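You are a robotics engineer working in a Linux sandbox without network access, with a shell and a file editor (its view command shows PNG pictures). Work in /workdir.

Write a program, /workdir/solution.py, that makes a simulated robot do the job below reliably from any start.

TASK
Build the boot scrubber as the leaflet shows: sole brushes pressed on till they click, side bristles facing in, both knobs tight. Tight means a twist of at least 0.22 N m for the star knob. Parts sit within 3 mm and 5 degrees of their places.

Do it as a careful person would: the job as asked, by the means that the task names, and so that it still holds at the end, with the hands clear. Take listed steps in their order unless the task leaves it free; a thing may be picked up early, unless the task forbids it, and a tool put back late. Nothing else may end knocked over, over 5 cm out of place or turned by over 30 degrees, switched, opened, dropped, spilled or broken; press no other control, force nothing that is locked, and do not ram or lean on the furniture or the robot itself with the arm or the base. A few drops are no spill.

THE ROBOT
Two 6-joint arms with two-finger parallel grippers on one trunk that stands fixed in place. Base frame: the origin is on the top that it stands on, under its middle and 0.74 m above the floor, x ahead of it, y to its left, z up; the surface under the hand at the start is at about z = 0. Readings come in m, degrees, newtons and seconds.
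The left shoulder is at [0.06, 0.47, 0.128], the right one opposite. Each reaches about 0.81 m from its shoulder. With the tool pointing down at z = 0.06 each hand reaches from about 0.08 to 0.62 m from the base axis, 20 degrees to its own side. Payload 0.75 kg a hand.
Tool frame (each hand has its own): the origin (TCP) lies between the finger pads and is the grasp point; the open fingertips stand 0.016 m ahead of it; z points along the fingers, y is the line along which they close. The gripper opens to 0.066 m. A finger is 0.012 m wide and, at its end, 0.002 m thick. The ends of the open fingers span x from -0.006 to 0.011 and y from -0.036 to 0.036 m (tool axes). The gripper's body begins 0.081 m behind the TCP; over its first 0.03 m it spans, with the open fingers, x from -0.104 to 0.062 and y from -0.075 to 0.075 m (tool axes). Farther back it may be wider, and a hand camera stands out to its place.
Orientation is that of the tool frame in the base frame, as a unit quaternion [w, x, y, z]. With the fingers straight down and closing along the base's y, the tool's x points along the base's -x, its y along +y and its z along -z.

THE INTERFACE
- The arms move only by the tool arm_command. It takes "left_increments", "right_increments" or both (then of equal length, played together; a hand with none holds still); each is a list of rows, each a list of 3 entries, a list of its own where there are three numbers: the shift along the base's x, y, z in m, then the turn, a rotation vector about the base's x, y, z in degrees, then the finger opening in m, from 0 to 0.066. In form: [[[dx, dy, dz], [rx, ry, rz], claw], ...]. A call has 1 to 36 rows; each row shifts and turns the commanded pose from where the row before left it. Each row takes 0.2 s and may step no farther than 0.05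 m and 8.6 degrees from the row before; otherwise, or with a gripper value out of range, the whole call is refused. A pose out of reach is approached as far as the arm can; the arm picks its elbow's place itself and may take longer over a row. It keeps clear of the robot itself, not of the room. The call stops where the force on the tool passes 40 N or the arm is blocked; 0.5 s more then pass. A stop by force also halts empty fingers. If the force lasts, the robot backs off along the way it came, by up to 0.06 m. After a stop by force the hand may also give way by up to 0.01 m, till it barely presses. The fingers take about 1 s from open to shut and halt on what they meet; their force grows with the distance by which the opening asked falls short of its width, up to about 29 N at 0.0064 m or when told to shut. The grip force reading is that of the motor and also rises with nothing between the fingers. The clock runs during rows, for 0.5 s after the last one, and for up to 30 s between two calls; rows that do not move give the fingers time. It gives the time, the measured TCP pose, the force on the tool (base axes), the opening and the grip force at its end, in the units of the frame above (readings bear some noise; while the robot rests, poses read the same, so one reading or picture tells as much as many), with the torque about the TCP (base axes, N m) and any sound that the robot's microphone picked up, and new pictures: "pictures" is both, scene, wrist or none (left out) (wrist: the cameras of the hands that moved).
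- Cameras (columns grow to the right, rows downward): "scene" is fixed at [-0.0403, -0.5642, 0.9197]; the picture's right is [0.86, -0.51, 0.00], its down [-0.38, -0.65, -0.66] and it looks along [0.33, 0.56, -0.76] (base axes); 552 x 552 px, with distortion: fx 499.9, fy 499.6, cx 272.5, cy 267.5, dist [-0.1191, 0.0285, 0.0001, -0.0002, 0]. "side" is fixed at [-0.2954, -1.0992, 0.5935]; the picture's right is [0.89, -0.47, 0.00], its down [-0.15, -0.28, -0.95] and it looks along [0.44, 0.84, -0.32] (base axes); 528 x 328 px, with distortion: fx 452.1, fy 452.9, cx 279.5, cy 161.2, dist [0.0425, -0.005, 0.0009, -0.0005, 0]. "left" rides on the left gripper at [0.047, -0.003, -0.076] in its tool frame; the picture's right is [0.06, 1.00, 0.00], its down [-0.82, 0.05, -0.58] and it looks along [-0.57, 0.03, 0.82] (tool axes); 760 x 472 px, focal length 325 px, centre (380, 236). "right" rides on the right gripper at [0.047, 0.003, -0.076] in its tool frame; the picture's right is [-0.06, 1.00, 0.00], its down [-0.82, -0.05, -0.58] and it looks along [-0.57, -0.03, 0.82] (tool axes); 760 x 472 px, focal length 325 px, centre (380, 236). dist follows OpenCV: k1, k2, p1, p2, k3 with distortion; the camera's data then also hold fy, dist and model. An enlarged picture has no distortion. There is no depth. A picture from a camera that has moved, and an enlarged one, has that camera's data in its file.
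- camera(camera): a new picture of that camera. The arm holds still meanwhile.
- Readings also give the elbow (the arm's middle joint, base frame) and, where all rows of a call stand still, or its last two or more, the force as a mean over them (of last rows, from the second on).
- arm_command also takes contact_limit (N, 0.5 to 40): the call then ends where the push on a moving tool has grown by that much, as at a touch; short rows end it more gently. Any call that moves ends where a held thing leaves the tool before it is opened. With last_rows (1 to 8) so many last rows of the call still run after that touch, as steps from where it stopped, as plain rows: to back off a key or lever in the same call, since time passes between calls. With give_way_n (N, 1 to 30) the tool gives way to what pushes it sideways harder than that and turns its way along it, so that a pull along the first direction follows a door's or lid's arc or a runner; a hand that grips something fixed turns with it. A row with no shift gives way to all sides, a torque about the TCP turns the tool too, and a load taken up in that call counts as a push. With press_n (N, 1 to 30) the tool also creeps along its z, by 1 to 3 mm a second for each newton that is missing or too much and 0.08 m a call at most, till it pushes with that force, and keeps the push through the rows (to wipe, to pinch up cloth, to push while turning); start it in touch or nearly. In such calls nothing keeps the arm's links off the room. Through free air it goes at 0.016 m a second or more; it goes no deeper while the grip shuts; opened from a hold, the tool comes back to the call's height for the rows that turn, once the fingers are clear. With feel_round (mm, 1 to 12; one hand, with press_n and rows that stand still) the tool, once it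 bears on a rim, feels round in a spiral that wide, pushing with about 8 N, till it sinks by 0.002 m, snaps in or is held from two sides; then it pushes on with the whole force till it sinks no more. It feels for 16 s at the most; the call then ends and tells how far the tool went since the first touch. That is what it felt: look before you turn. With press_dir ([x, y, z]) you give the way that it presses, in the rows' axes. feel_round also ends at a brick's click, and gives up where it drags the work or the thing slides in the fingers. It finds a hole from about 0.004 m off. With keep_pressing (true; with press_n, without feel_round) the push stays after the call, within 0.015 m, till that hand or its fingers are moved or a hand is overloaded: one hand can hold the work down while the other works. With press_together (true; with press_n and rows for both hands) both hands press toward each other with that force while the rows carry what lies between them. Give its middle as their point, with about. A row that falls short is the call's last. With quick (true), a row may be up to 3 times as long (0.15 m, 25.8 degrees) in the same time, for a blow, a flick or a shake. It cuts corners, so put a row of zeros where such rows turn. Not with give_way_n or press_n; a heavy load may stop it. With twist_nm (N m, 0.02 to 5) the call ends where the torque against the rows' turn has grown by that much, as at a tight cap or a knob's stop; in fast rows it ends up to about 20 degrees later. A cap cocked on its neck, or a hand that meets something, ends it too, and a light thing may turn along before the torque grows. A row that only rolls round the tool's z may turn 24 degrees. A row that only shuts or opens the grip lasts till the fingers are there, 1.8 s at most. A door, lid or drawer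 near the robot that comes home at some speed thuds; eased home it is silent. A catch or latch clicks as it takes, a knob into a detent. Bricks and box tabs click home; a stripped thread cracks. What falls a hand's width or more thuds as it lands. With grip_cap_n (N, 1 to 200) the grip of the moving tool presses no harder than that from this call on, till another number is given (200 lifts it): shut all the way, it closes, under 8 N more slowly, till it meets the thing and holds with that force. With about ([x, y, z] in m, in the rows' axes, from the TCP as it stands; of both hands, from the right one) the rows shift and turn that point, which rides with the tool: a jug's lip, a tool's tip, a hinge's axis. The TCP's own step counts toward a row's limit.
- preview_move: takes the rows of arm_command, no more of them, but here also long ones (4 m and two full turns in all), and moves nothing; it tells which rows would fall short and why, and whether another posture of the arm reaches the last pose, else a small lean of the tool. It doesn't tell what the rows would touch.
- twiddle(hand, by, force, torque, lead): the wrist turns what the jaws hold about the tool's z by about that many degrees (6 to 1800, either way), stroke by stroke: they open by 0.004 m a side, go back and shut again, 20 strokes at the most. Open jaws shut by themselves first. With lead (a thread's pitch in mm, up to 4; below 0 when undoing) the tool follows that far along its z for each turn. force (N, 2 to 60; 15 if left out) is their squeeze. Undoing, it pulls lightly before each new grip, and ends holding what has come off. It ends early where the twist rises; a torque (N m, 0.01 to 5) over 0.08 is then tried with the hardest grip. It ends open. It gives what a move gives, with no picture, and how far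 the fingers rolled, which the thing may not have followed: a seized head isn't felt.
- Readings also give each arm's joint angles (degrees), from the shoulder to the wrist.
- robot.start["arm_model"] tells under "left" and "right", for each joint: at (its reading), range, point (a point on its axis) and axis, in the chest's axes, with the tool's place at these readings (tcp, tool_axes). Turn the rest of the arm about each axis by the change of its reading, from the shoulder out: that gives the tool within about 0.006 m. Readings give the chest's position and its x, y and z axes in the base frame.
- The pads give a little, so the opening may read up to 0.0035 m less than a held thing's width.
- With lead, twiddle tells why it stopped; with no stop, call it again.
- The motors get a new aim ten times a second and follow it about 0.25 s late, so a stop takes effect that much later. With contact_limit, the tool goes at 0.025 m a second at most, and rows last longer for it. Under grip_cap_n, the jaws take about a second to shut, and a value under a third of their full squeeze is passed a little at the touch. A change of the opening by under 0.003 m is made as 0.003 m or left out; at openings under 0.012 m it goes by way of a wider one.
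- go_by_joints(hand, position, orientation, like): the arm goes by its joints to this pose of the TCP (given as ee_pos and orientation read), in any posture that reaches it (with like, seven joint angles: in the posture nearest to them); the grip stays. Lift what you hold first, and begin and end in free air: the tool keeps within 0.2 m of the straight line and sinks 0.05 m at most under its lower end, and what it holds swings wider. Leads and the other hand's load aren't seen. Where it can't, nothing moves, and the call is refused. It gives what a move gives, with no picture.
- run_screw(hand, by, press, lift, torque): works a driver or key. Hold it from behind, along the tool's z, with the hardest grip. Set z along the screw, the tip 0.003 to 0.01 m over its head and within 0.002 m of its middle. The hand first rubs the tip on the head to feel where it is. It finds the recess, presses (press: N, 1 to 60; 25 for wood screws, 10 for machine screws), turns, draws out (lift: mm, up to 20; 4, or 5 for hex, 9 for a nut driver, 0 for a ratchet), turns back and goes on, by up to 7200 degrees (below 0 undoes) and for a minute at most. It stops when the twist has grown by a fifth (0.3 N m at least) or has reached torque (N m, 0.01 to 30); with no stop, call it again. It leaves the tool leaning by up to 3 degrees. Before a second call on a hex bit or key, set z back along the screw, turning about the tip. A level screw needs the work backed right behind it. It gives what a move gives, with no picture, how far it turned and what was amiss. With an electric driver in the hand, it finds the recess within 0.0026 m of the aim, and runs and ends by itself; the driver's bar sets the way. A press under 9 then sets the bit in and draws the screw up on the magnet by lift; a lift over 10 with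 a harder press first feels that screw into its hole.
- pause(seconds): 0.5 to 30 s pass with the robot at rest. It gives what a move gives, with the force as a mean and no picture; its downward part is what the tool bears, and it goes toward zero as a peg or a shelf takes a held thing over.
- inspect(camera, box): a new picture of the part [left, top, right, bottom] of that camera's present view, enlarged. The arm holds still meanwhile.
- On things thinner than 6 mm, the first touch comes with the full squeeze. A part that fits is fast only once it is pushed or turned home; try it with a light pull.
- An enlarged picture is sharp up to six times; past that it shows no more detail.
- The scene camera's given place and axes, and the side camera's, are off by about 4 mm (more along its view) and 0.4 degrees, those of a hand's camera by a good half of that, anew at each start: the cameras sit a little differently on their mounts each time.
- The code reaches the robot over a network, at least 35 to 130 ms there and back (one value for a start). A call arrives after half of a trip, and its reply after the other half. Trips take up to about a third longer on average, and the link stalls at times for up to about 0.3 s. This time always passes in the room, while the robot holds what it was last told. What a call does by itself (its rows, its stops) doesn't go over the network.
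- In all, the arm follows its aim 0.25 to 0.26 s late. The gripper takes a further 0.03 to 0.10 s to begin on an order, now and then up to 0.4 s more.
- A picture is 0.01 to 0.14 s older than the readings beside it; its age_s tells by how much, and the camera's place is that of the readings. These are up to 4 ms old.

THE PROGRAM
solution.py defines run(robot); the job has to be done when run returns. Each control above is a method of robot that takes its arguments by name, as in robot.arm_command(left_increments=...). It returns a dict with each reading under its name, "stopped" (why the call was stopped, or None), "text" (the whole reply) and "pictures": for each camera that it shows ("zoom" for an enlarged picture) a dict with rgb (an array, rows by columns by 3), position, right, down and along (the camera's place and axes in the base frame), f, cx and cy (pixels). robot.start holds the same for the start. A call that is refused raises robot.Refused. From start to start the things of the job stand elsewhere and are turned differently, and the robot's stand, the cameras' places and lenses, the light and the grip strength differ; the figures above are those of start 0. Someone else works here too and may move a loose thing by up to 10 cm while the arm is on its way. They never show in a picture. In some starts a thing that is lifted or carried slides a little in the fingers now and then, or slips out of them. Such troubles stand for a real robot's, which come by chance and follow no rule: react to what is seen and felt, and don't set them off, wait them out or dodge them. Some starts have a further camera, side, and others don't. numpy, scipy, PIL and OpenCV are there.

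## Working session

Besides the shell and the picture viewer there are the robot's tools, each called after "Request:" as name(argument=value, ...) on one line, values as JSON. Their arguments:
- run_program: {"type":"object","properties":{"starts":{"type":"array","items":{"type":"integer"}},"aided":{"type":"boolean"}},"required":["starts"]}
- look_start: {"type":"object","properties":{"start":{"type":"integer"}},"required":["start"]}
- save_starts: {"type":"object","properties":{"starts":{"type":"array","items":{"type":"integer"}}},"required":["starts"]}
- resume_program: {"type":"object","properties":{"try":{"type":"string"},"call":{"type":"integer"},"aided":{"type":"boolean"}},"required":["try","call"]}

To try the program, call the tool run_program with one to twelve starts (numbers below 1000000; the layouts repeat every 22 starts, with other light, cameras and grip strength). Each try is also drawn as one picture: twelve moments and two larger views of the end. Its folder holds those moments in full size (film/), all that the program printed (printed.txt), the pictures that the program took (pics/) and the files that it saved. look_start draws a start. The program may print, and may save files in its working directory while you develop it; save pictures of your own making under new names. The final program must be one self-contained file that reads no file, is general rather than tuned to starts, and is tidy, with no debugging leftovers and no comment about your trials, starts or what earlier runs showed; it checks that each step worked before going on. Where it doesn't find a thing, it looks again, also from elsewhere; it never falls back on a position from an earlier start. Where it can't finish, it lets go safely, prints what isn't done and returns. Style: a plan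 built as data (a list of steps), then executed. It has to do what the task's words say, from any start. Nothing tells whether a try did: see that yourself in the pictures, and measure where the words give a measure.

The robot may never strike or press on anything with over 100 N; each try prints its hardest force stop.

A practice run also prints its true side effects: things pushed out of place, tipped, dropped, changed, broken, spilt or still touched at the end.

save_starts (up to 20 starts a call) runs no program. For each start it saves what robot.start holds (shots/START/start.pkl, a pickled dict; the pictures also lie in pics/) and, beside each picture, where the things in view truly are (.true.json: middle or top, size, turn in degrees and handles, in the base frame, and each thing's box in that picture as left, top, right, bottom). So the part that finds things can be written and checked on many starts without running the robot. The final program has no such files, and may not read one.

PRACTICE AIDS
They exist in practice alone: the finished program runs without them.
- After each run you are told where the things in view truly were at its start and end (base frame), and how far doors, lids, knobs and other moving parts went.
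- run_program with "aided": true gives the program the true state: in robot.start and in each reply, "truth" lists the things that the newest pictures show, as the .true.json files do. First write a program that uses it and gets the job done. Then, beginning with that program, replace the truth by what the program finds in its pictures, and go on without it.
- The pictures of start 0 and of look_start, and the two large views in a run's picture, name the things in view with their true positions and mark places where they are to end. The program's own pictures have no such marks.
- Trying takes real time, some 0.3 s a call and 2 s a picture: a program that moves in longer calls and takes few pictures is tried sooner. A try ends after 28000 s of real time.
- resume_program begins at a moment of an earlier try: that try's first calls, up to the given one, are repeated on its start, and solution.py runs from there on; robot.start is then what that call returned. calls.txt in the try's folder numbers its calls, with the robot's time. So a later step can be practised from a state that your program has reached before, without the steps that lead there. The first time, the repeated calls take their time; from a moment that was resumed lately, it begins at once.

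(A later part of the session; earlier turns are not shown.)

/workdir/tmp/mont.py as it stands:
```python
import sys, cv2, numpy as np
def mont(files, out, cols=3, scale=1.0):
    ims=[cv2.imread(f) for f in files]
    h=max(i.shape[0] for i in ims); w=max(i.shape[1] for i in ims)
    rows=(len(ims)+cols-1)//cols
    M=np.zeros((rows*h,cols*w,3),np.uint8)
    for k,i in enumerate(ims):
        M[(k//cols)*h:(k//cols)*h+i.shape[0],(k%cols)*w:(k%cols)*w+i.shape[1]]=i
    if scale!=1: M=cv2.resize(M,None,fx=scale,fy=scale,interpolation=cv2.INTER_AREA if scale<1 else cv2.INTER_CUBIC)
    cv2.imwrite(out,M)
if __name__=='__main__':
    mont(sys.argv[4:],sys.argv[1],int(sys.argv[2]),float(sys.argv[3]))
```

View /workdir/tmp/m1.png

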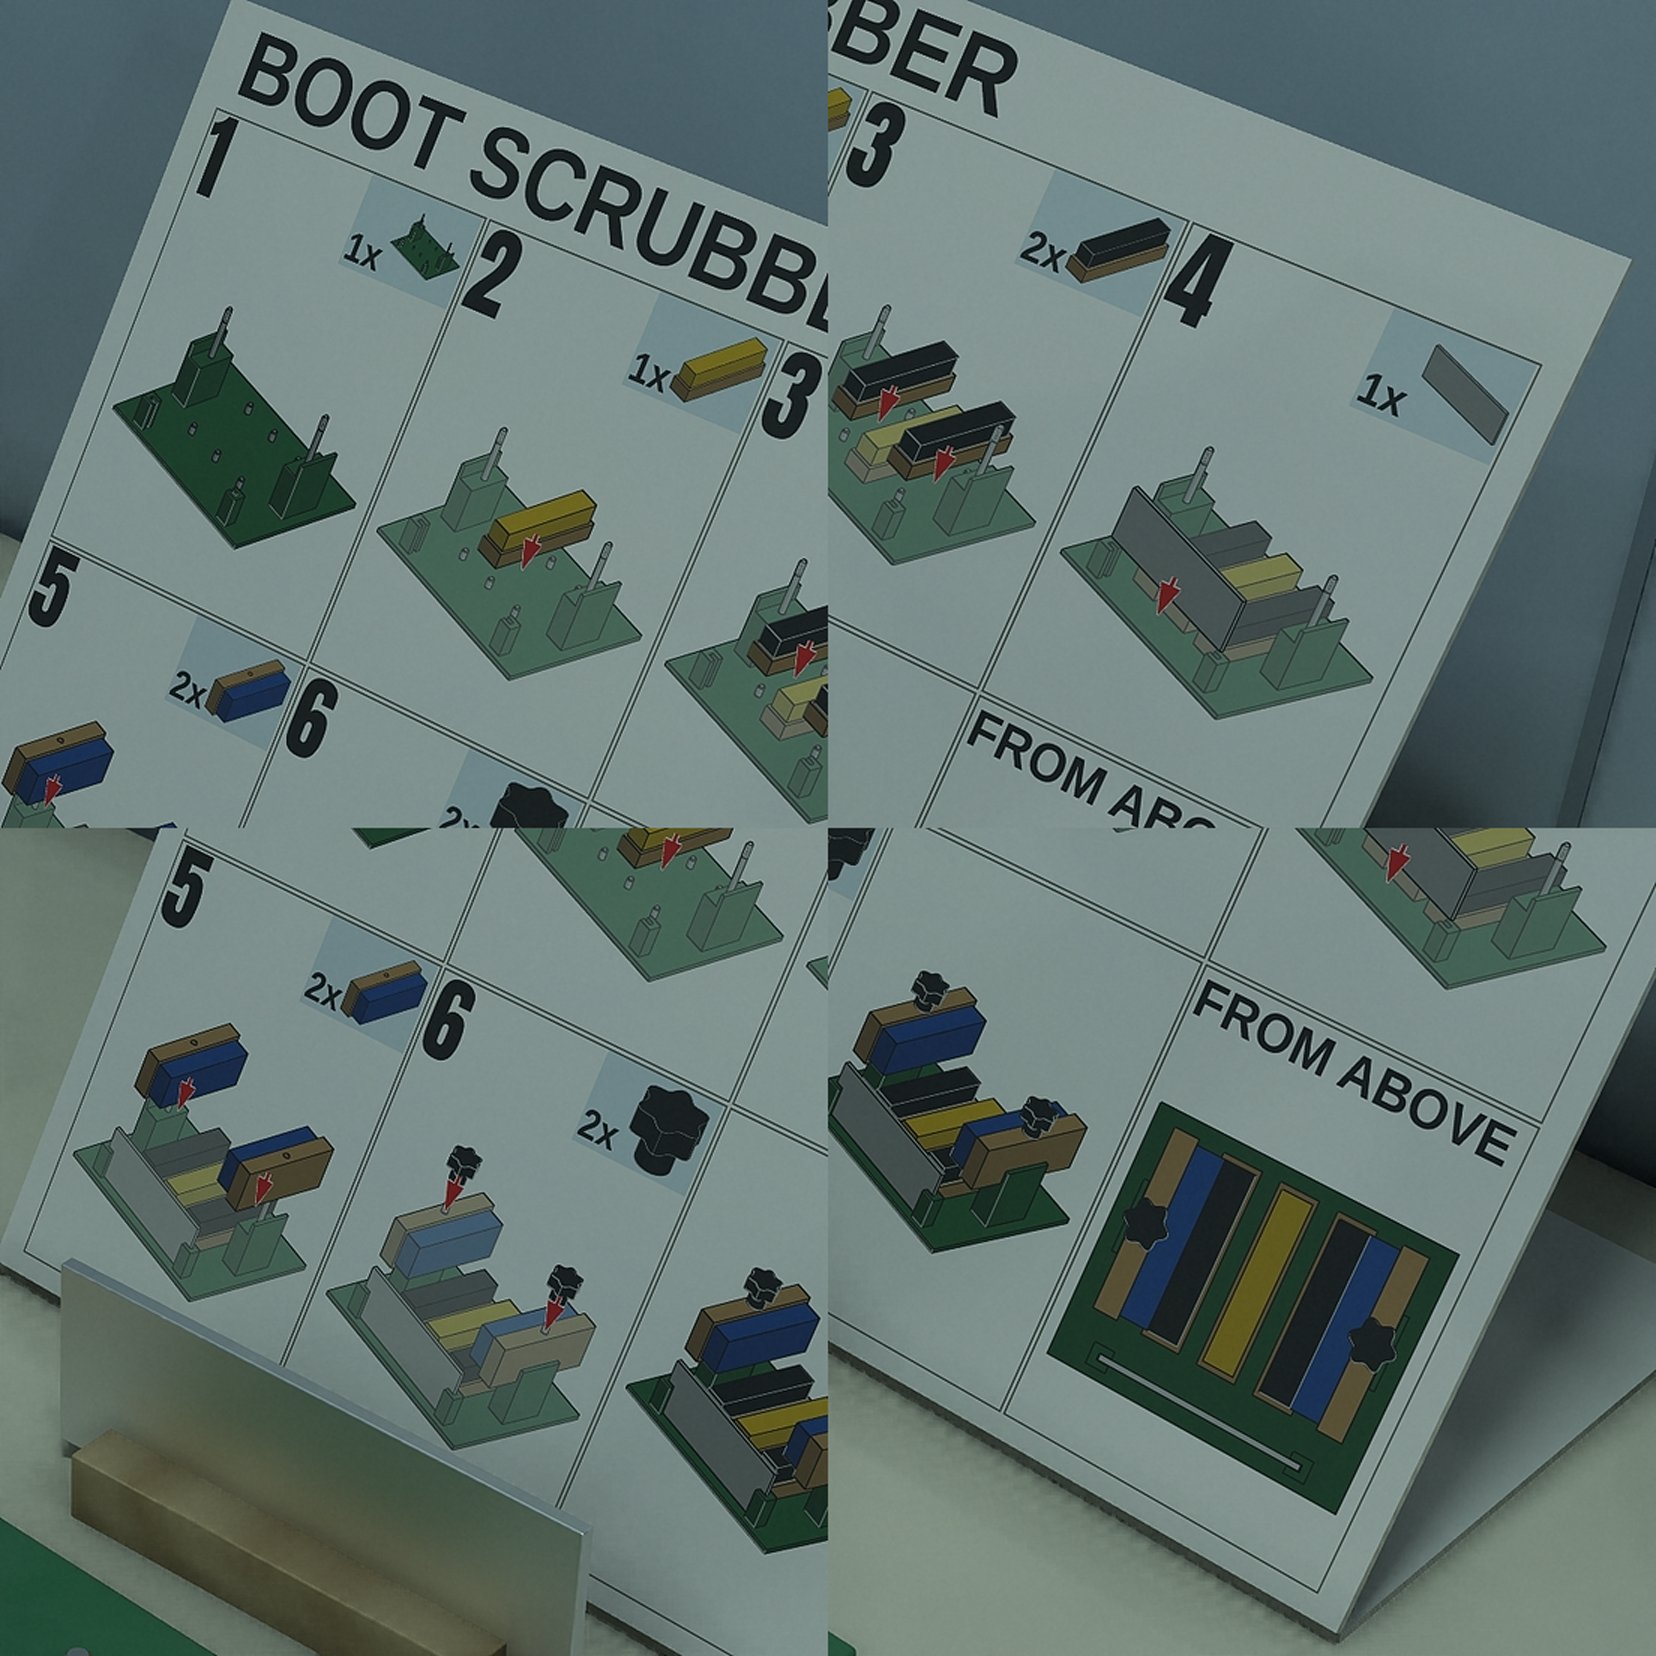

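View /workdir/tmp/m2.png

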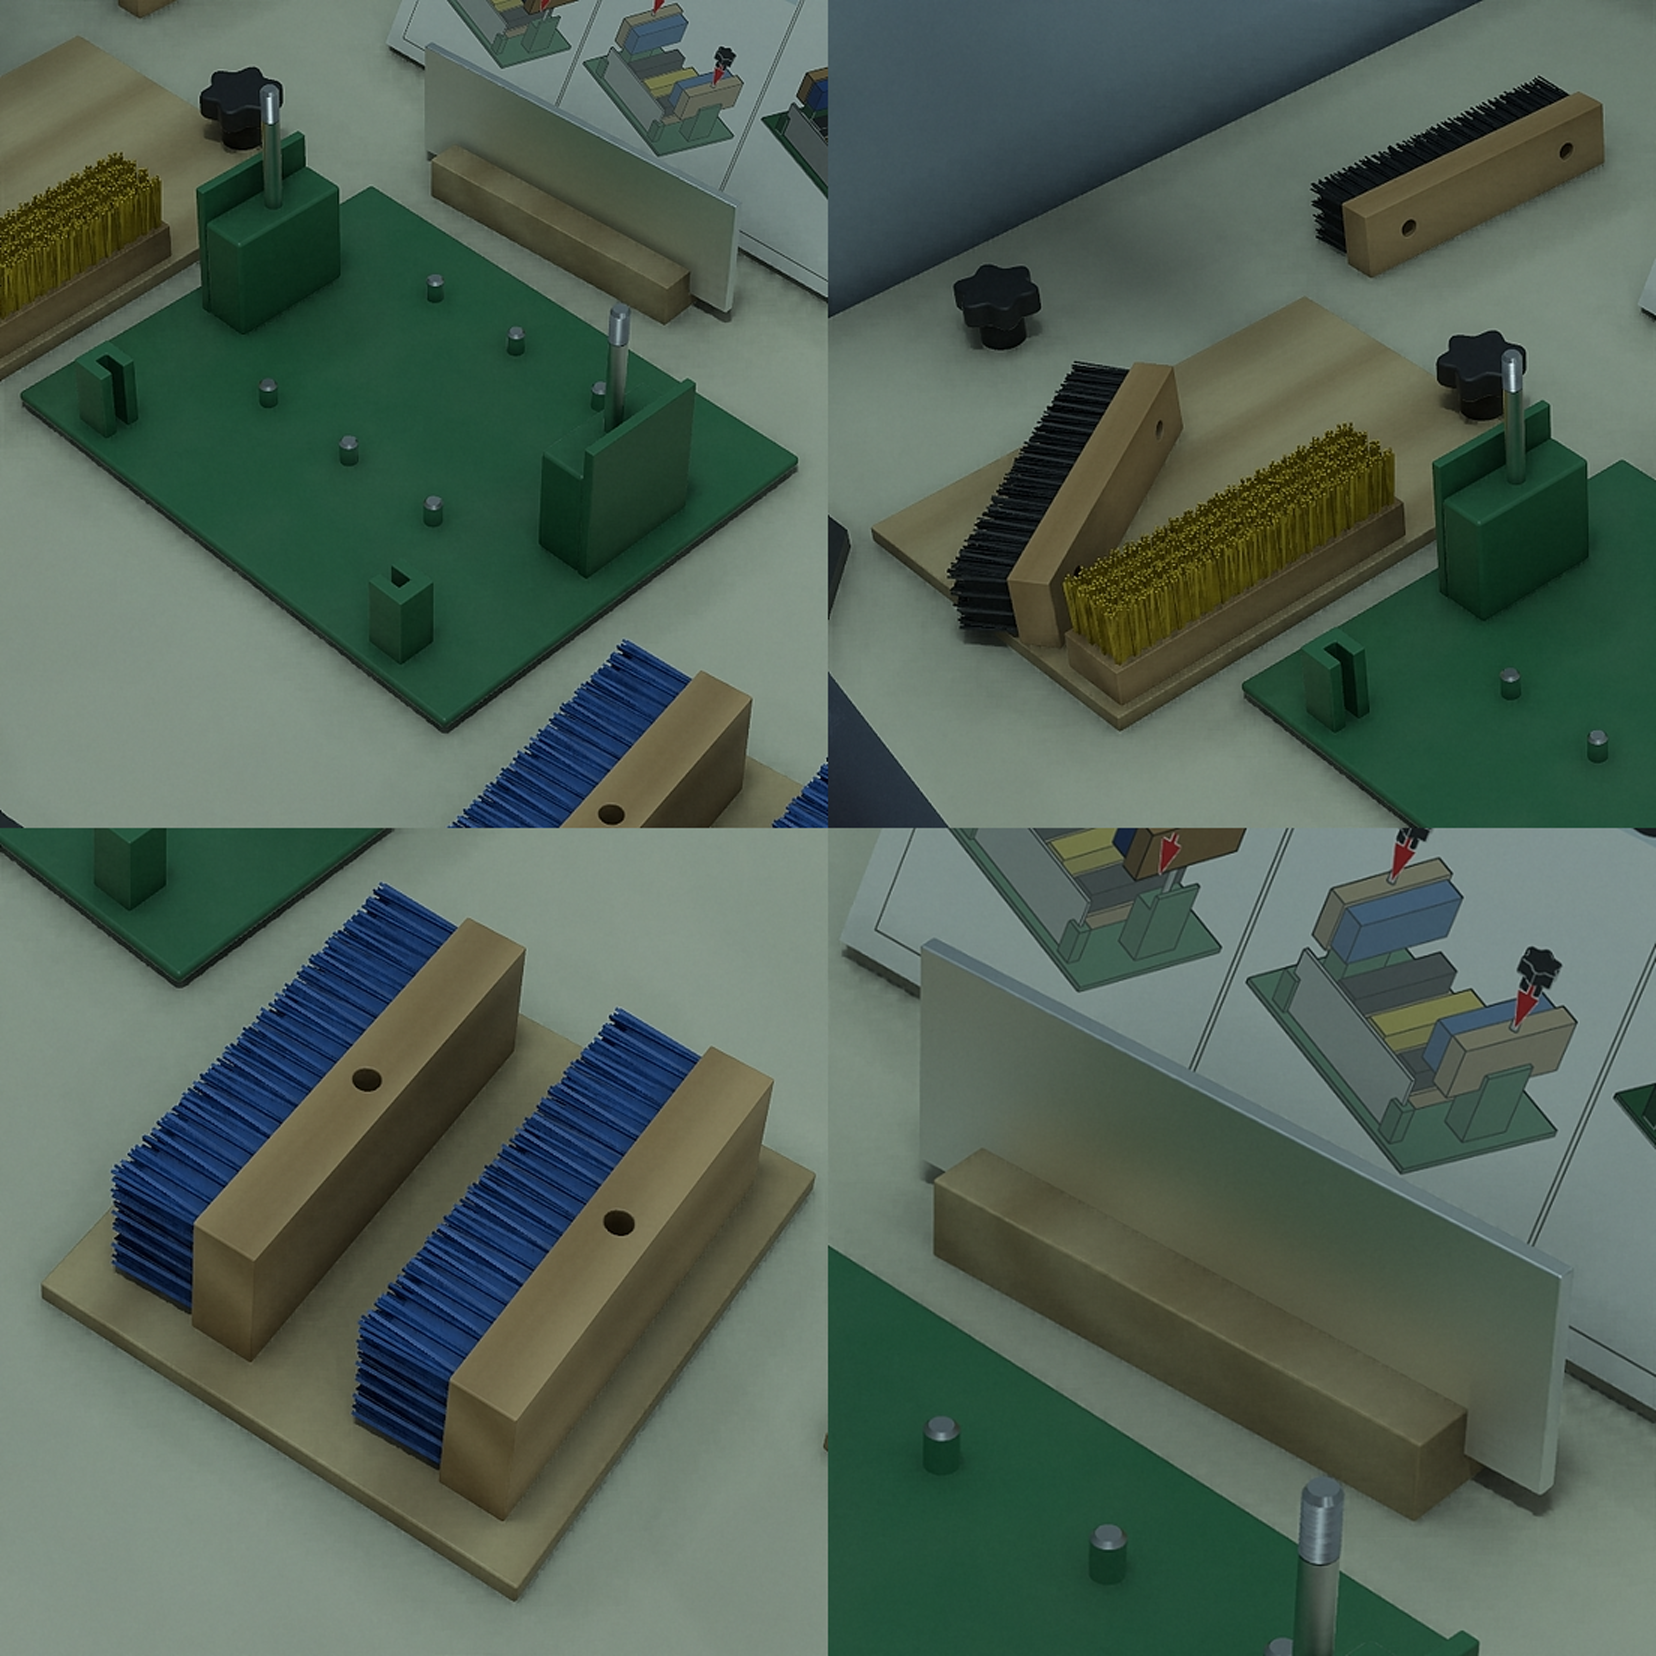

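```bash
cd /workdir; cat > solution.py <<'EOF'
import numpy as np, time, pickle, os
from scipy.spatial.transform import Rotation as Rot
LOG=[]
def R_of(q): return Rot.from_quat([q[1],q[2],q[3],q[0]]).as_matrix()
DOWN=np.array([[-1,0,0],[0,1,0],[0,0,-1.]])
def rz(a): return Rot.from_euler('z',a,degrees=True).as_matrix()
def ry(a): return Rot.from_euler('y',a,degrees=True).as_matrix()
def rx(a): return Rot.from_euler('x',a,degrees=True).as_matrix()
def run(robot):
    print(os.getcwd(), os.listdir('.'), os.path.exists('/workdir/tmp'))
    s=robot.start
    st={'p':np.array(s['left_ee_pos']),'R':R_of(s['left_orientation'])}
    def log(tag,r):
        LOG.append((tag,{k:v for k,v in r.items() if k not in('pictures',)},st['p'].copy(),st['R'].copy()))
    def go(p,R,tag,pic=None,**kw):
        p=np.array(p,float); d=p-st['p']; rv=Rot.from_matrix(R@st['R'].T).as_rotvec(degrees=True)
        n=int(max(1,np.ceil(np.linalg.norm(d)/0.03),np.ceil(np.linalg.norm(rv)/7)))
        rows=[[list(d/n),list(rv/n),0.066] for i in range(n)]
        t=time.time()
        if pic: kw['pictures']=pic
        r=robot.arm_command(left_increments=rows,**kw)
        st['p']=p; st['R']=R
        e=np.array(r['left_ee_pos'])-p; er=Rot.from_matrix(R_of(r['left_orientation'])@R.T).as_rotvec(degrees=True)
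        print(tag,'t',r['time'],'err mm',np.round(e*1000,1),'deg',np.round(er,2),'F',r['left_ft_force'],r['stopped'],'real %.2f'%(time.time()-t))
        log(tag,r); return r
    r=go([0.25,0.15,0.25],DOWN,'a','wrist'); print(r['text'])
    r=robot.pause(seconds=1.0); print(r['text'])
    go([0.25,0.15,0.25],DOWN,'zero')
    for ax in range(3):
        for sg in (1,-1):
            for i in range(5):
                p=st['p'].copy(); p[ax]+=sg*0.001
                go(p,DOWN,f'step{ax}{sg}')
    for k,(p,R) in enumerate([([0.28,0.11,0.2],DOWN),([0.28,0.11,0.2],ry(20)@DOWN),([0.3,0.11,0.2],ry(35)@DOWN),([0.3,0.15,0.18],rz(-45)@DOWN),([0.32,0.17,0.18],rz(-90)@DOWN),([0.35,0.17,0.18],rz(-135)@DOWN),([0.38,0.11,0.18],rz(-180)@DOWN),([0.32,0.17,0.18],rz(-90)@DOWN),([0.27,0.11,0.16],DOWN),([0.28,0.07,0.18],rz(45)@DOWN),([0.32,0.05,0.18],rz(90)@DOWN),([0.25,0.11,0.16],DOWN),([0.25,0.11,0.09],DOWN)]):
        go(p,R,f'v{k}','wrist')
    pickle.dump(LOG,open('log.pkl','wb'))
EOF
```

```text
(no output)
```

Request:
run_program(starts=[2])

```text
start 2: the program ran to its end; ended at 54 s after 46 calls; force stops 0; side effects: none; picture: runs/004_start2/film.png
truly, at the start (base frame, m): scrubber frame middle [0.318, 0.105, 0.061], turned -92.0 degrees; mud bar middle [0.469, 0.143, 0.038], turned -88.0 degrees; blue side brush middle [0.186, -0.106, 0.033], turned -83.0 degrees; blue side brush middle [0.197, -0.193, 0.033], turned -83.0 degrees; black sole brush middle [0.524, 0.44, 0.017], turned 87.0 degrees; yellow sole brush middle [0.25, 0.276, 0.031], turned -90.0 degrees; black sole brush middle [0.231, 0.363, 0.025], turned 122.0 degrees; star knob middle [0.299, 0.507, 0.015], turned -51.0 degrees; star knob middle [0.41, 0.301, 0.023],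 turned -153.0 degrees; yellow glove cap middle [0.4, -0.385, 0.036], turned -90.0 degrees; blower unit middle [0.316, -0.6, 0.043], turned -90.0 degrees; blue filter cover middle [0.26, -0.348, 0.022], turned -90.0 degrees; orange boot nozzle middle [0.383, -0.311, 0.048], turned -90.0 degrees; short tube middle [0.475, -0.385, 0.052], turned -90.0 degrees; sole brush board middle [0.291, 0.34, 0.004], turned -90.0 degrees; long tube middle [0.475, -0.311, 0.082], turned -90.0 degrees
truly, at the end (base frame, m): scrubber frame middle [0.318, 0.105, 0.061], turned -92.0 degrees; mud bar middle [0.469, 0.143, 0.038], turned -88.0 degrees; blue side brush middle [0.186, -0.106, 0.033], turned -83.0 degrees; blue side brush middle [0.197, -0.193, 0.033], turned -83.0 degrees; black sole brush middle [0.524, 0.44, 0.017], turned 87.0 degrees; yellow sole brush middle [0.25, 0.276, 0.031], turned -90.0 degrees; black sole brush middle [0.231, 0.363, 0.025], turned 122.0 degrees; star knob middle [0.299, 0.507, 0.015], turned -51.0 degrees; star knob middle [0.41, 0.301, 0.023], turned -153.0 degrees; bar holder middle [0.469, 0.143, 0.011], turned -88.0 degrees; sole brush board middle [0.291, 0.34, 0.004], turned -90.0 degrees; side brush board middle [0.191, -0.149, 0.015], turned -83.0 degrees; yellow glove cap middle [0.4, -0.385, 0.036], turned -90.0 degrees; blower unit middle [0.316, -0.6, 0.043], turned -90.0 degrees; blue filter cover middle [0.26, -0.348, 0.022], turned -90.0 degrees; orange boot nozzle middle [0.383, -0.311, 0.048], turned -90.0 degrees
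0.  ] F [-0.6, 1.5, -0.6] None real 0.35
step1-1 t 18.2 err mm [-0.4  0.8 -5.4] deg [1.15 0.   0.  ] F [-0.3, 1.0, -0.4] None real 0.35
step1-1 t 18.9 err mm [-1.4  1.2 -5.4] deg [1.03 0.   0.  ] F [0.0, 1.5, -0.8] None real 0.35
step1-1 t 19.7 err mm [-1.5  2.1 -5.3] deg [1.03 0.   0.  ] F [-1.5, 1.8, -1.3] None real 0.34
step21 t 20.4 err mm [-1.7  0.9 -4.5] deg [ 0.8  -0.11  0.  ] F [-1.5, 1.3, -2.7] None real 0.36
step21 t 21.2 err mm [-1.6  0.8 -5.1] deg [ 0.8  -0.11  0.  ] F [-1.1, 1.6, -2.3] None real 0.34
step21 t 21.9 err mm [-1.7  1.  -4.6] deg [ 0.8  -0.11  0.  ] F [-1.5, 1.9, -2.1] None real 0.57
step21 t 22.7 err mm [-1.9  1.  -4. ] deg [ 0.8  -0.11  0.  ] F [-1.2, 2.8, -1.4] None real 0.34
step21 t 23.4 err mm [-1.9  1.  -4.7] deg [ 0.69 -0.23  0.  ] F [-1.2, 2.7, -2.0] None real 0.34
step2-1 t 24.2 err mm [-1.8  0.9 -3.5] deg [ 0.69 -0.23  0.  ] F [-1.2, 2.0, -1.1] None real 0.34
step2-1 t 24.9 err mm [-1.8  0.8 -2.5] deg [ 0.69 -0.23  0.  ] F [0.1, 0.0, -0.6] None real 0.34
step2-1 t 25.7 err mm [-1.3  0.5 -1.3] deg [ 0.57 -0.23  0.  ] F [-0.1, 1.0, 0.8] None real 0.34
step2-1 t 26.4 err mm [-1.2  0.4 -0.4] deg [ 0.57 -0.34  0.  ] F [0.6, -1.5, 0.7] None real 0.35
step2-1 t 27.2 err mm [-1.  -0.2 -1.3] deg [ 0.57 -0.34  0.  ] F [1.7, -2.1, 2.4] None real 0.59
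v0 t 28.3 err mm [-4.1  4.  -2.5] deg [ 0.92 -0.11  0.  ] F [-2.4, 2.6, -1.8] None real 0.98
v1 t 29.5 err mm [-2.1  2.  -2.9] deg [ 0.49 -0.66  0.15] F [-2.4, 3.8, -2.0] None real 0.96
v2 t 30.6 err mm [-2.7  1.1 -3.5] deg [ 0.54 -0.56  0.19] F [-3.2, 3.6, -1.3] None real 0.96
v3 t 33.0 err mm [ -0.2  -0.4 -11.7] deg [1.14 1.26 0.33] F [1.7, -2.5, 1.9] None real 1.59
v4 t 35.0 err mm [  0.4  -1.4 -11.4] deg [0.65 1.62 0.16] F [1.8, -3.3, 0.2] None real 1.57
v5 t 36.9 err mm [-3.6  1.1 -2.4] deg [0.2  1.32 0.39] F [-2.1, 2.6, -1.5] None real 1.67
v6 t 38.9 err mm [-1.4  2.1 -4.8] deg [1.03 1.49 0.46] F [-2.7, 3.8, -2.2] None real 1.54
v7 t 42.1 err mm [  1.9  -0.7 -11.5] deg [ 0.89  1.86 -0.65] F [3.2, -3.2, 1.4] None real 1.91
v8 t 45.2 err mm [-0.5  4.7 -1.3] deg [ 0.57  0.   -0.46] F [-0.9, 2.8, -1.6] None real 2.01
v9 t 47.2 err mm [-0.5  3.5 -2.4] deg [ 1.11 -0.28 -0.33] F [-2.5, 4.0, -1.7] None real 1.42
v10 t 49.1 err mm [-2.5  1.7 -2.9] deg [ 1.46 -0.   -0.65] F [-2.4, 4.6, -1.7] None real 1.36
v11 t 52.3 err mm [  1.   -0.7 -10.7] deg [1.6  0.34 0.34] F [1.3, -4.3, 0.6] None real 1.88
v12 t 53.5 err mm [-1.   2.6  5.1] deg [-0.34 -0.57  0.  ] F [-0.4, 0.0, 1.2] None real 1.03
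```

```bash
cd /workdir; head -62 runs/004_start2/printed.txt | cut -c1-150; ls runs/004_start2 runs/004_start2/pics | tr '\n' ' '; P=runs/004_start2/pics; python3 tmp/mont.py tmp/m1.png 2 1 $(ls $P/*left.png | sed -n '3p;5p;7p;9p;11p;15p')
```

```text
/workdir/runs/004_start2 ['.link', 'solution.py', 'printed.txt', 'pics'] True
a t 2.4 err mm [-2.9  4.5 -3.1] deg [ 0.8  -0.11  0.  ] F [-2.3, 3.0, -0.9] None real 1.52
time: 2.4
left_ee_pos: [0.2471, 0.1545, 0.2469]
left_orientation: [0.001, 0.0, 1.0, 0.007]
left_ft_force: [-2.3, 3.0, -0.9]
left_moment: [0.07, 0.03, 0.01]
left_opening: 0.066
left_grasp_force: 0.0
left_joint angles: [59.6, 2.0, 0.0, 84.1, -0.5, 94.6, 59.5]
left_elbow: [0.0951, 0.41, 0.4259]
right_ee_pos: [0.3008, -0.4697, 0.3263]
right_orientation: [-0.004, -0.001, 1.0, 0.001]
right_ft_force: [0.2, -0.4, -0.9]
right_moment: [0.01, 0.01, -0.01]
right_opening: 0.066
right_grasp_force: 0.0
right_joint angles: [0.0, -19.2, 0.0, 90.7, 0.1, 108.9, -0.1]
right_elbow: [0.0181, -0.4701, 0.4309]
left joints allow a turn about the tool's z of: [230.0, -110.0]
chest position: [-0.0, 0.0, 0.1278]
chest axes: [[1.0, 0.0, 0.0], [0.0, 1.0, 0.0], [0.0, 0.0, 1.0]]
time: 3.9
left_ee_pos: [0.2473, 0.1526, 0.2467]
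left_orientation: [0.001, 0.0, 1.0, 0.006]
left_ft_force: [-2.2, 2.9, -1.1]
left_mean force: [-1.56, 2.94, -1.45]
left_moment: [0.08, 0.02, -0.03]
left_opening: 0.066
left_grasp_force: 0.1
left_joint angles: [59.7, 2.2, 0.0, 83.7, -0.5, 94.6, 59.6]
left_elbow: [0.0959, 0.4079, 0.4249]
right_ee_pos: [0.3009, -0.4697, 0.3263]
right_orientation: [-0.003, -0.001, 1.0, 0.001]
right_ft_force: [-0.2, 0.1, -0.7]
right_mean force: [-0.32, 0.12, -0.37]
right_moment: [0.01, 0.03, 0.02]
right_opening: 0.066
right_grasp_force: 0.1
right_joint angles: [0.0, -19.2, 0.0, 90.7, 0.1, 108.9, -0.1]
right_elbow: [0.0181, -0.4701, 0.4309]
chest position: [-0.0, 0.0, 0.1278]
chest axes: [[1.0, 0.0, 0.0], [0.0, 1.0, 0.0], [0.0, 0.0, 1.0]]
zero t 4.7 err mm [-2.7  2.5 -3.2] deg [ 0.69 -0.23  0.  ] F [-0.6, 2.2, -1.5] None real 0.34
step01 t 5.4 err mm [-3.6  2.3 -3.1] deg [ 0.69 -0.23  0.  ] F [-1.2, 2.9, -2.0] None real 0.34
step01 t 6.2 err mm [-4.2  2.8 -2.6] deg [ 0.57 -0.23  0.  ] F [-2.3, 2.7, -2.0] None real 0.54
step01 t 6.9 err mm [-3.4  1.9 -2.9] deg [ 0.57 -0.23  0.  ] F [-2.1, 2.7, -1.8] None real 0.34
step01 t 7.7 err mm [-3.9  2.1 -3. ] deg [ 0.57 -0.23  0.  ] F [-2.1, 2.5, -1.7] None real 0.35
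step01 t 8.4 err mm [-3.6  1.7 -2.1] deg [ 0.46 -0.34  0.  ] F [-1.6, 3.2, -2.2] None real 0.33
step0-1 t 9.2 err mm [-2.3  1.5 -1.8] deg [ 0.46 -0.34  0.  ] F [-1.0, 2.2, -1.9] None real 0.34
step0-1 t 9.9 err mm [-1.3  1.5 -1.7] deg [ 0.46 -0.34  0.  ] F [-1.0, 2.8, -0.4] None real 0.34
step0-1 t 10.7 err mm [-0.5  1.3 -1.6] deg [ 0.46 -0.34  0.  ] F [0.3, 1.6, -0.9] None real 0.34
step0-1 t 11.4 err mm [-0.1  0.9 -1.9] deg [ 0.46 -0.34  0.  ] F [0.5, 0.4, -0.4] None real 0.56
step0-1 t 12.2 err mm [-0.1  0.3 -2.1] deg [ 0.46 -0.34  0.  ] F [-0.4, 0.9, 0.6] None real 0.37
step11 t 12.9 err mm [-0.1 -0.7 -2.1] deg [ 0.46 -0.34  0.  ] F [0.5, -0.6, 0.4] None real 0.34
step11 t 13.7 err mm [-0.3 -1.4 -2.6] deg [ 0.57 -0.34  0.  ] F [0.6, -2.2, 0.9] None real 0.34
step11 t 14.4 err mm [-1.  -1.  -4.9] deg [1.03 0.   0.  ] F [1.0, -2.5, 2.1] None real 0.35
step11 t 15.2 err mm [-0.7 -1.7 -5.2] deg [1.03 0.   0.  ] F [0.8, -2.4, 1.2] None real 0.34
step11 t 15.9 err mm [-0.5 -2.3 -5.6] deg [1.15 0.11 0.  ] F [1.8, -3.2, 1.0] None real 0.35
step1-1 t 16.7 err mm [-0.5 -1.2 -5.6] deg [1.15 0.11 0.  ] F [-0.9, -1.0, -1.1] None real 0.56
step1-1 t 17.4 err mm [-0.5 -0.2 -5.6] deg [1.15 0.   0.  ] F [-0.6, 1.5, -0.6] None real 0.35
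step1-1 t 18.2 err mm [-0.4  0.8 -5.4] deg [1.15 0.   0.  ] F [-0.3, 1.0, -0.4] None real 0.35
runs/004_start2: calls.txt film film.png log.pkl pics printed.txt solution.py  runs/004_start2/pics: 000_left.json 000_left.png 000_right.json 000_right.png 000_scene.json 000_scene.png 000_side.json 000_side.png 001_left.json 001_left.png 039_left.json 039_left.png 040_left.json 040_left.png 041_left.json 041_left.png 042_left.json 042_left.png 044_left.json 044_left.png 045_left.json 045_left.png 046_left.json 046_left.png 048_left.json 048_left.png 049_left.json 049_left.png 051_left.json 051_left.png 052_left.json 052_left.png 053_left.json 053_left.png 055_left.json 055_left.png 
```

View /workdir/tmp/m1.png

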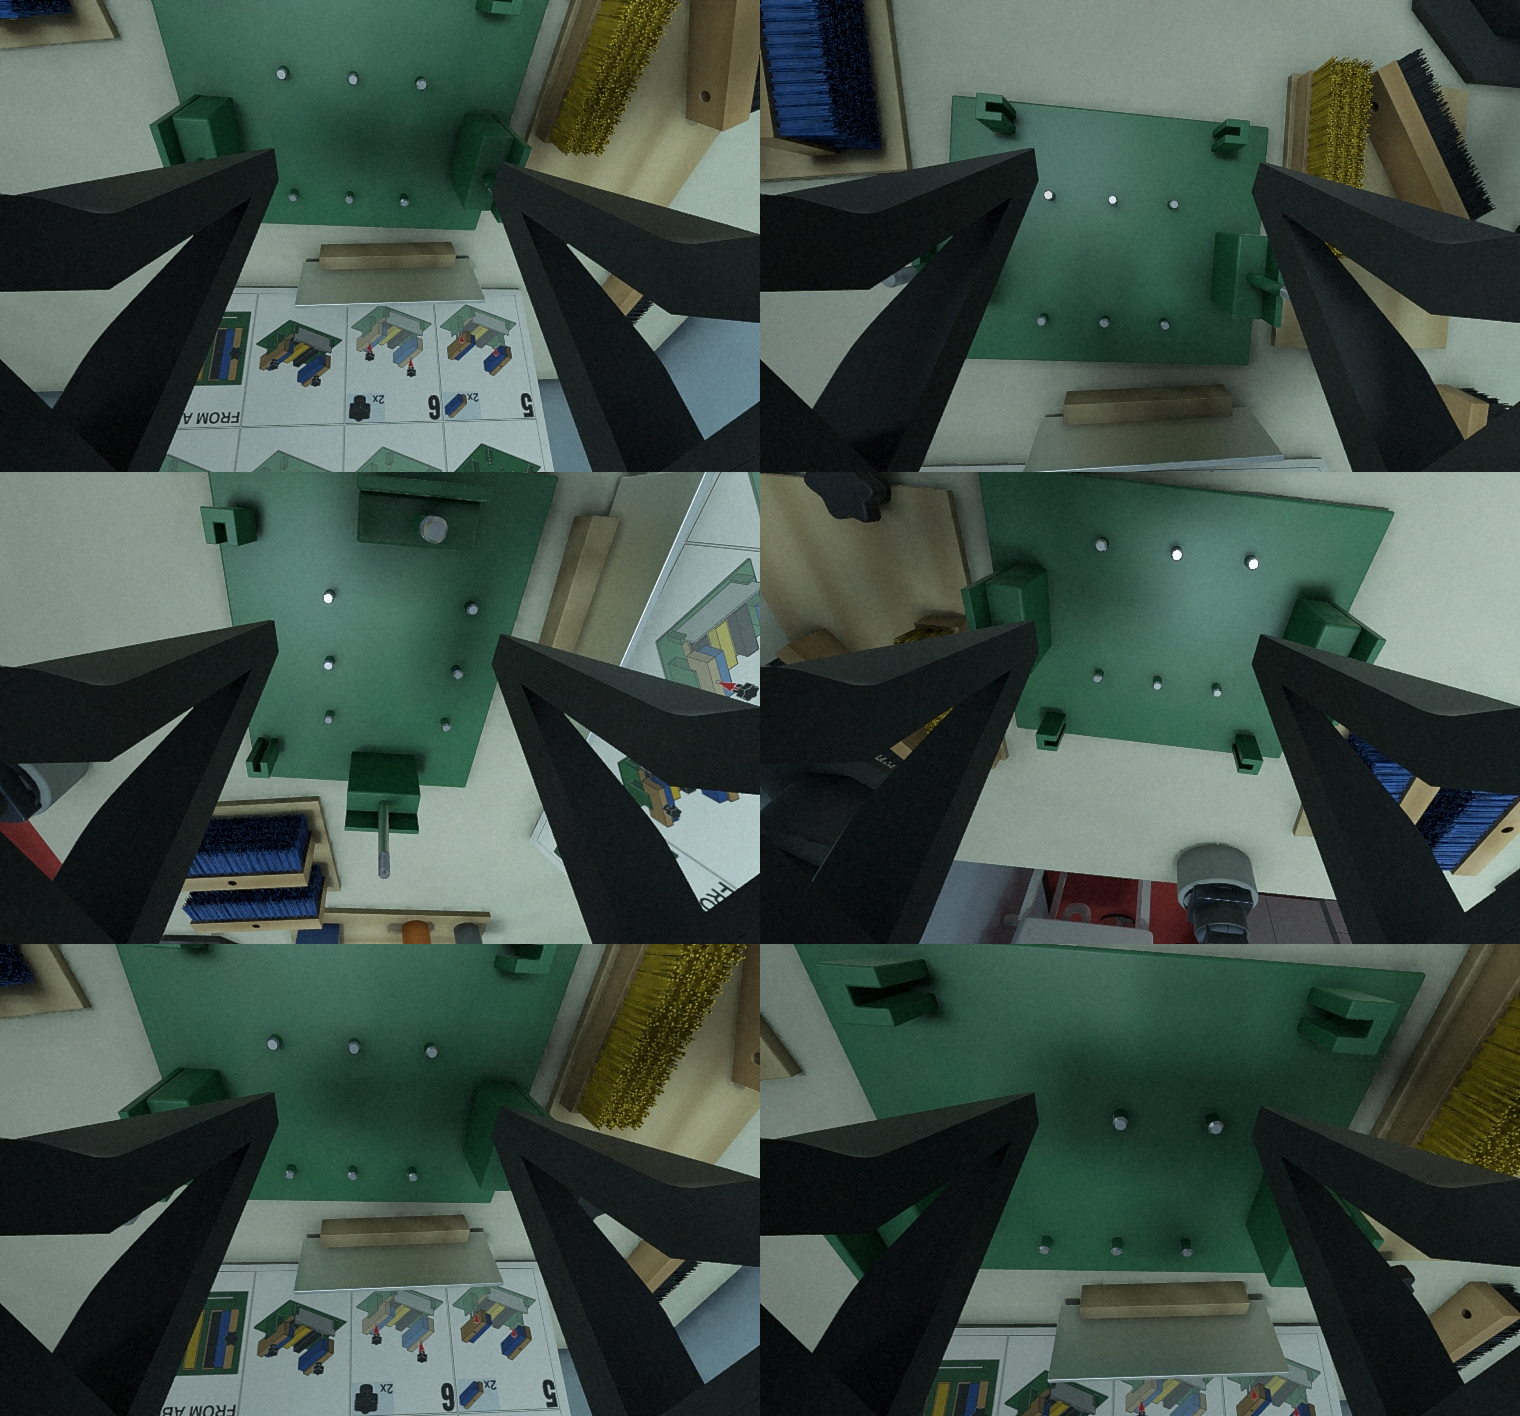

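```bash
cd /workdir; cat > tmp/util.py <<'EOF'
import json, cv2, numpy as np, glob, pickle
from scipy.spatial.transform import Rotation as Rot
from scipy.optimize import least_squares
np.set_printoptions(precision=4,suppress=True,linewidth=170)
def load(f):
    f=f[:-4] if f.endswith('.png') else f
    p=json.load(open(f+'.json'))
    for k in ('position','right','down','along','dist'):
        if k in p: p[k]=np.array(p[k],float)
    p['rgb']=cv2.imread(f+'.png')[...,::-1].copy()
    return p
def truth(s):
    T={}
    for f in sorted(glob.glob(f'/workdir/shots/{s%22}/pics/*.true.json')+glob.glob(f'/workdir/shots/{s%22+22}/pics/*.true.json')):
        for t in json.load(open(f))['things']: T[(t['name'],tuple(t['centre']))]=t
    return list(T.values())
def camR(p): return np.stack([p['right'],p['down'],p['along']],1)
def save(f,rgb): cv2.imwrite(f,np.ascontiguousarray(rgb[...,::-1]))
EOF
cat > tmp/geo1.py <<'EOF'
import sys; sys.path.insert(0,'/workdir/tmp')
from util import *
p=load('runs/003_start2/pics/006_zoom')
R=camR(p); C=p['position']
def ray(u,v):
    u=(u+.5)/1.5-.5; v=(v+.5)/1.5-.5
    return R@np.array([(u-p['cx'])/p['f'],(v-p['cy'])/p['f'],1])
def bp(u,v,z):
    d=ray(u,v); return C+d*(z-C[2])/d[2]
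zt=0.007
c=np.array([bp(u,v,zt) for u,v in [(22,395),(372,187),(797,458),(447,722)]])
print(c, np.linalg.norm(c-np.roll(c,1,0),axis=1)); m=c.mean(0); print(m)
ex=(c[3]-c[0]+c[2]-c[1]); ex/=np.linalg.norm(ex); ey=np.cross([0,0,1],ex)
def loc(P): return np.round(1000*np.array([(P-m)@ex,(P-m)@ey,P[2]]),1)
def vert(b,t):
    B=bp(*b,zt); d=ray(*t); s=((B-C)[:2]@d[:2])/(d[:2]@d[:2]); return loc(C+s*d)
print('pins');
for b,t in [((268,401),(268,383)),((349,459),(349,440)),((433,520),(433,501)),((435,296),(435,279)),((516,349),(516,331))]: print(loc(bp(*b,zt)),vert(b,t))
print('post R',vert((402,662),(402,603)),[loc(bp(u,v,.038)) for u,v in [(402,603),(370,580),(434,583),(388,570),(400,565),(410,577),(399,587)]])
print('ped L',vert((241,333),(238,247)),vert((340,274),(339,187)),vert((203,308),(197,189)))
print('ped R',vert((586,576),(592,457)),vert((686,507),(695,384)),vert((540,543),(542,457)))
for z in (.05,.054): print(z,[loc(bp(u,v,z)) for u,v in [(238,247),(339,187),(207,226),(274,205),(542,457)]])
print('stud',[loc(bp(u,v,.122)) for u,v in [(269,89),(620,311)]])
EOF
python3 tmp/geo1.py
```

```text
[[ 0.2082  0.2355  0.007 ]
 [ 0.4155  0.2325  0.007 ]
 [ 0.4114 -0.023   0.007 ]
 [ 0.205  -0.0202  0.007 ]] [0.2557 0.2073 0.2555 0.2064]
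[0.31   0.1062 0.007 ]
pins
[-51.8 -30.9   7. ] [-51.6 -30.7  17.3]
[ -1.8 -30.8   7. ] [ -1.7 -30.8  17.8]
[ 48.  -31.1   7. ] [ 48.  -31.2  17.7]
[-51.4  69.    7. ] [-51.4  68.9  16.8]
[-1.5 69.   7. ] [-1.7 68.8 17.3]
post R [ 94.4 -94.2  39.6] [array([ 93.4, -93.2,  38. ]), array([ 76.3, -93.5,  38. ]), array([ 94.4, -77.1,  38. ]), array([ 77.2, -84.9,  38. ]), array([ 78.5, -79.7,  38. ]), array([ 85.8, -81.5,  38. ]), array([ 86.6, -88.1,  38. ])]
ped L [-92.6  -9.4  55.5] [-91.9  49.3  56.5] [-117.   -10.2   73.8]
ped R [112.3 -10.1  71.8] [113.9  47.6  74.2] [ 86.7 -10.   54.4]
0.05 [array([-97.8,  -5. ,  50. ]), array([-98.,  55.,  50.]), array([-118.,   -5.,   50.]), array([-108.6,   25.8,   50. ]), array([83.6, -6.5, 50. ])]
0.054 [array([-94. ,  -8.2,  54. ]), array([-94.3,  51.5,  54. ]), array([-114.1,   -8.2,   54. ]), array([-104.7,   22.4,   54. ]), array([86.4, -9.7, 54. ])]
stud [array([-99.1,  16.9, 122. ]), array([ 99.6,  15.9, 122. ])]
```

```bash
cd /workdir; python3 tmp/mont.py tmp/m1.png 4 0.6 shots/{1,3,5,7,8,9,10,11,13,15,16,17,19,20,24,28,30,33,36,39}/pics/000_left.png; python3 tmp/mont.py tmp/m2.png 4 0.75 shots/{6,7,8,9,10,11,12,13,14,15,16,17,18,19,20,21}/pics/000_scene.png; ls shots/*/pics/000_side.png | wc -l; cat shots/*/pics/000_left.json | grep -o '"f": [0-9.]*' | sort | uniq -c | tr '\n' ' '
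```

```text
40
     40 "f": 325.3 
```

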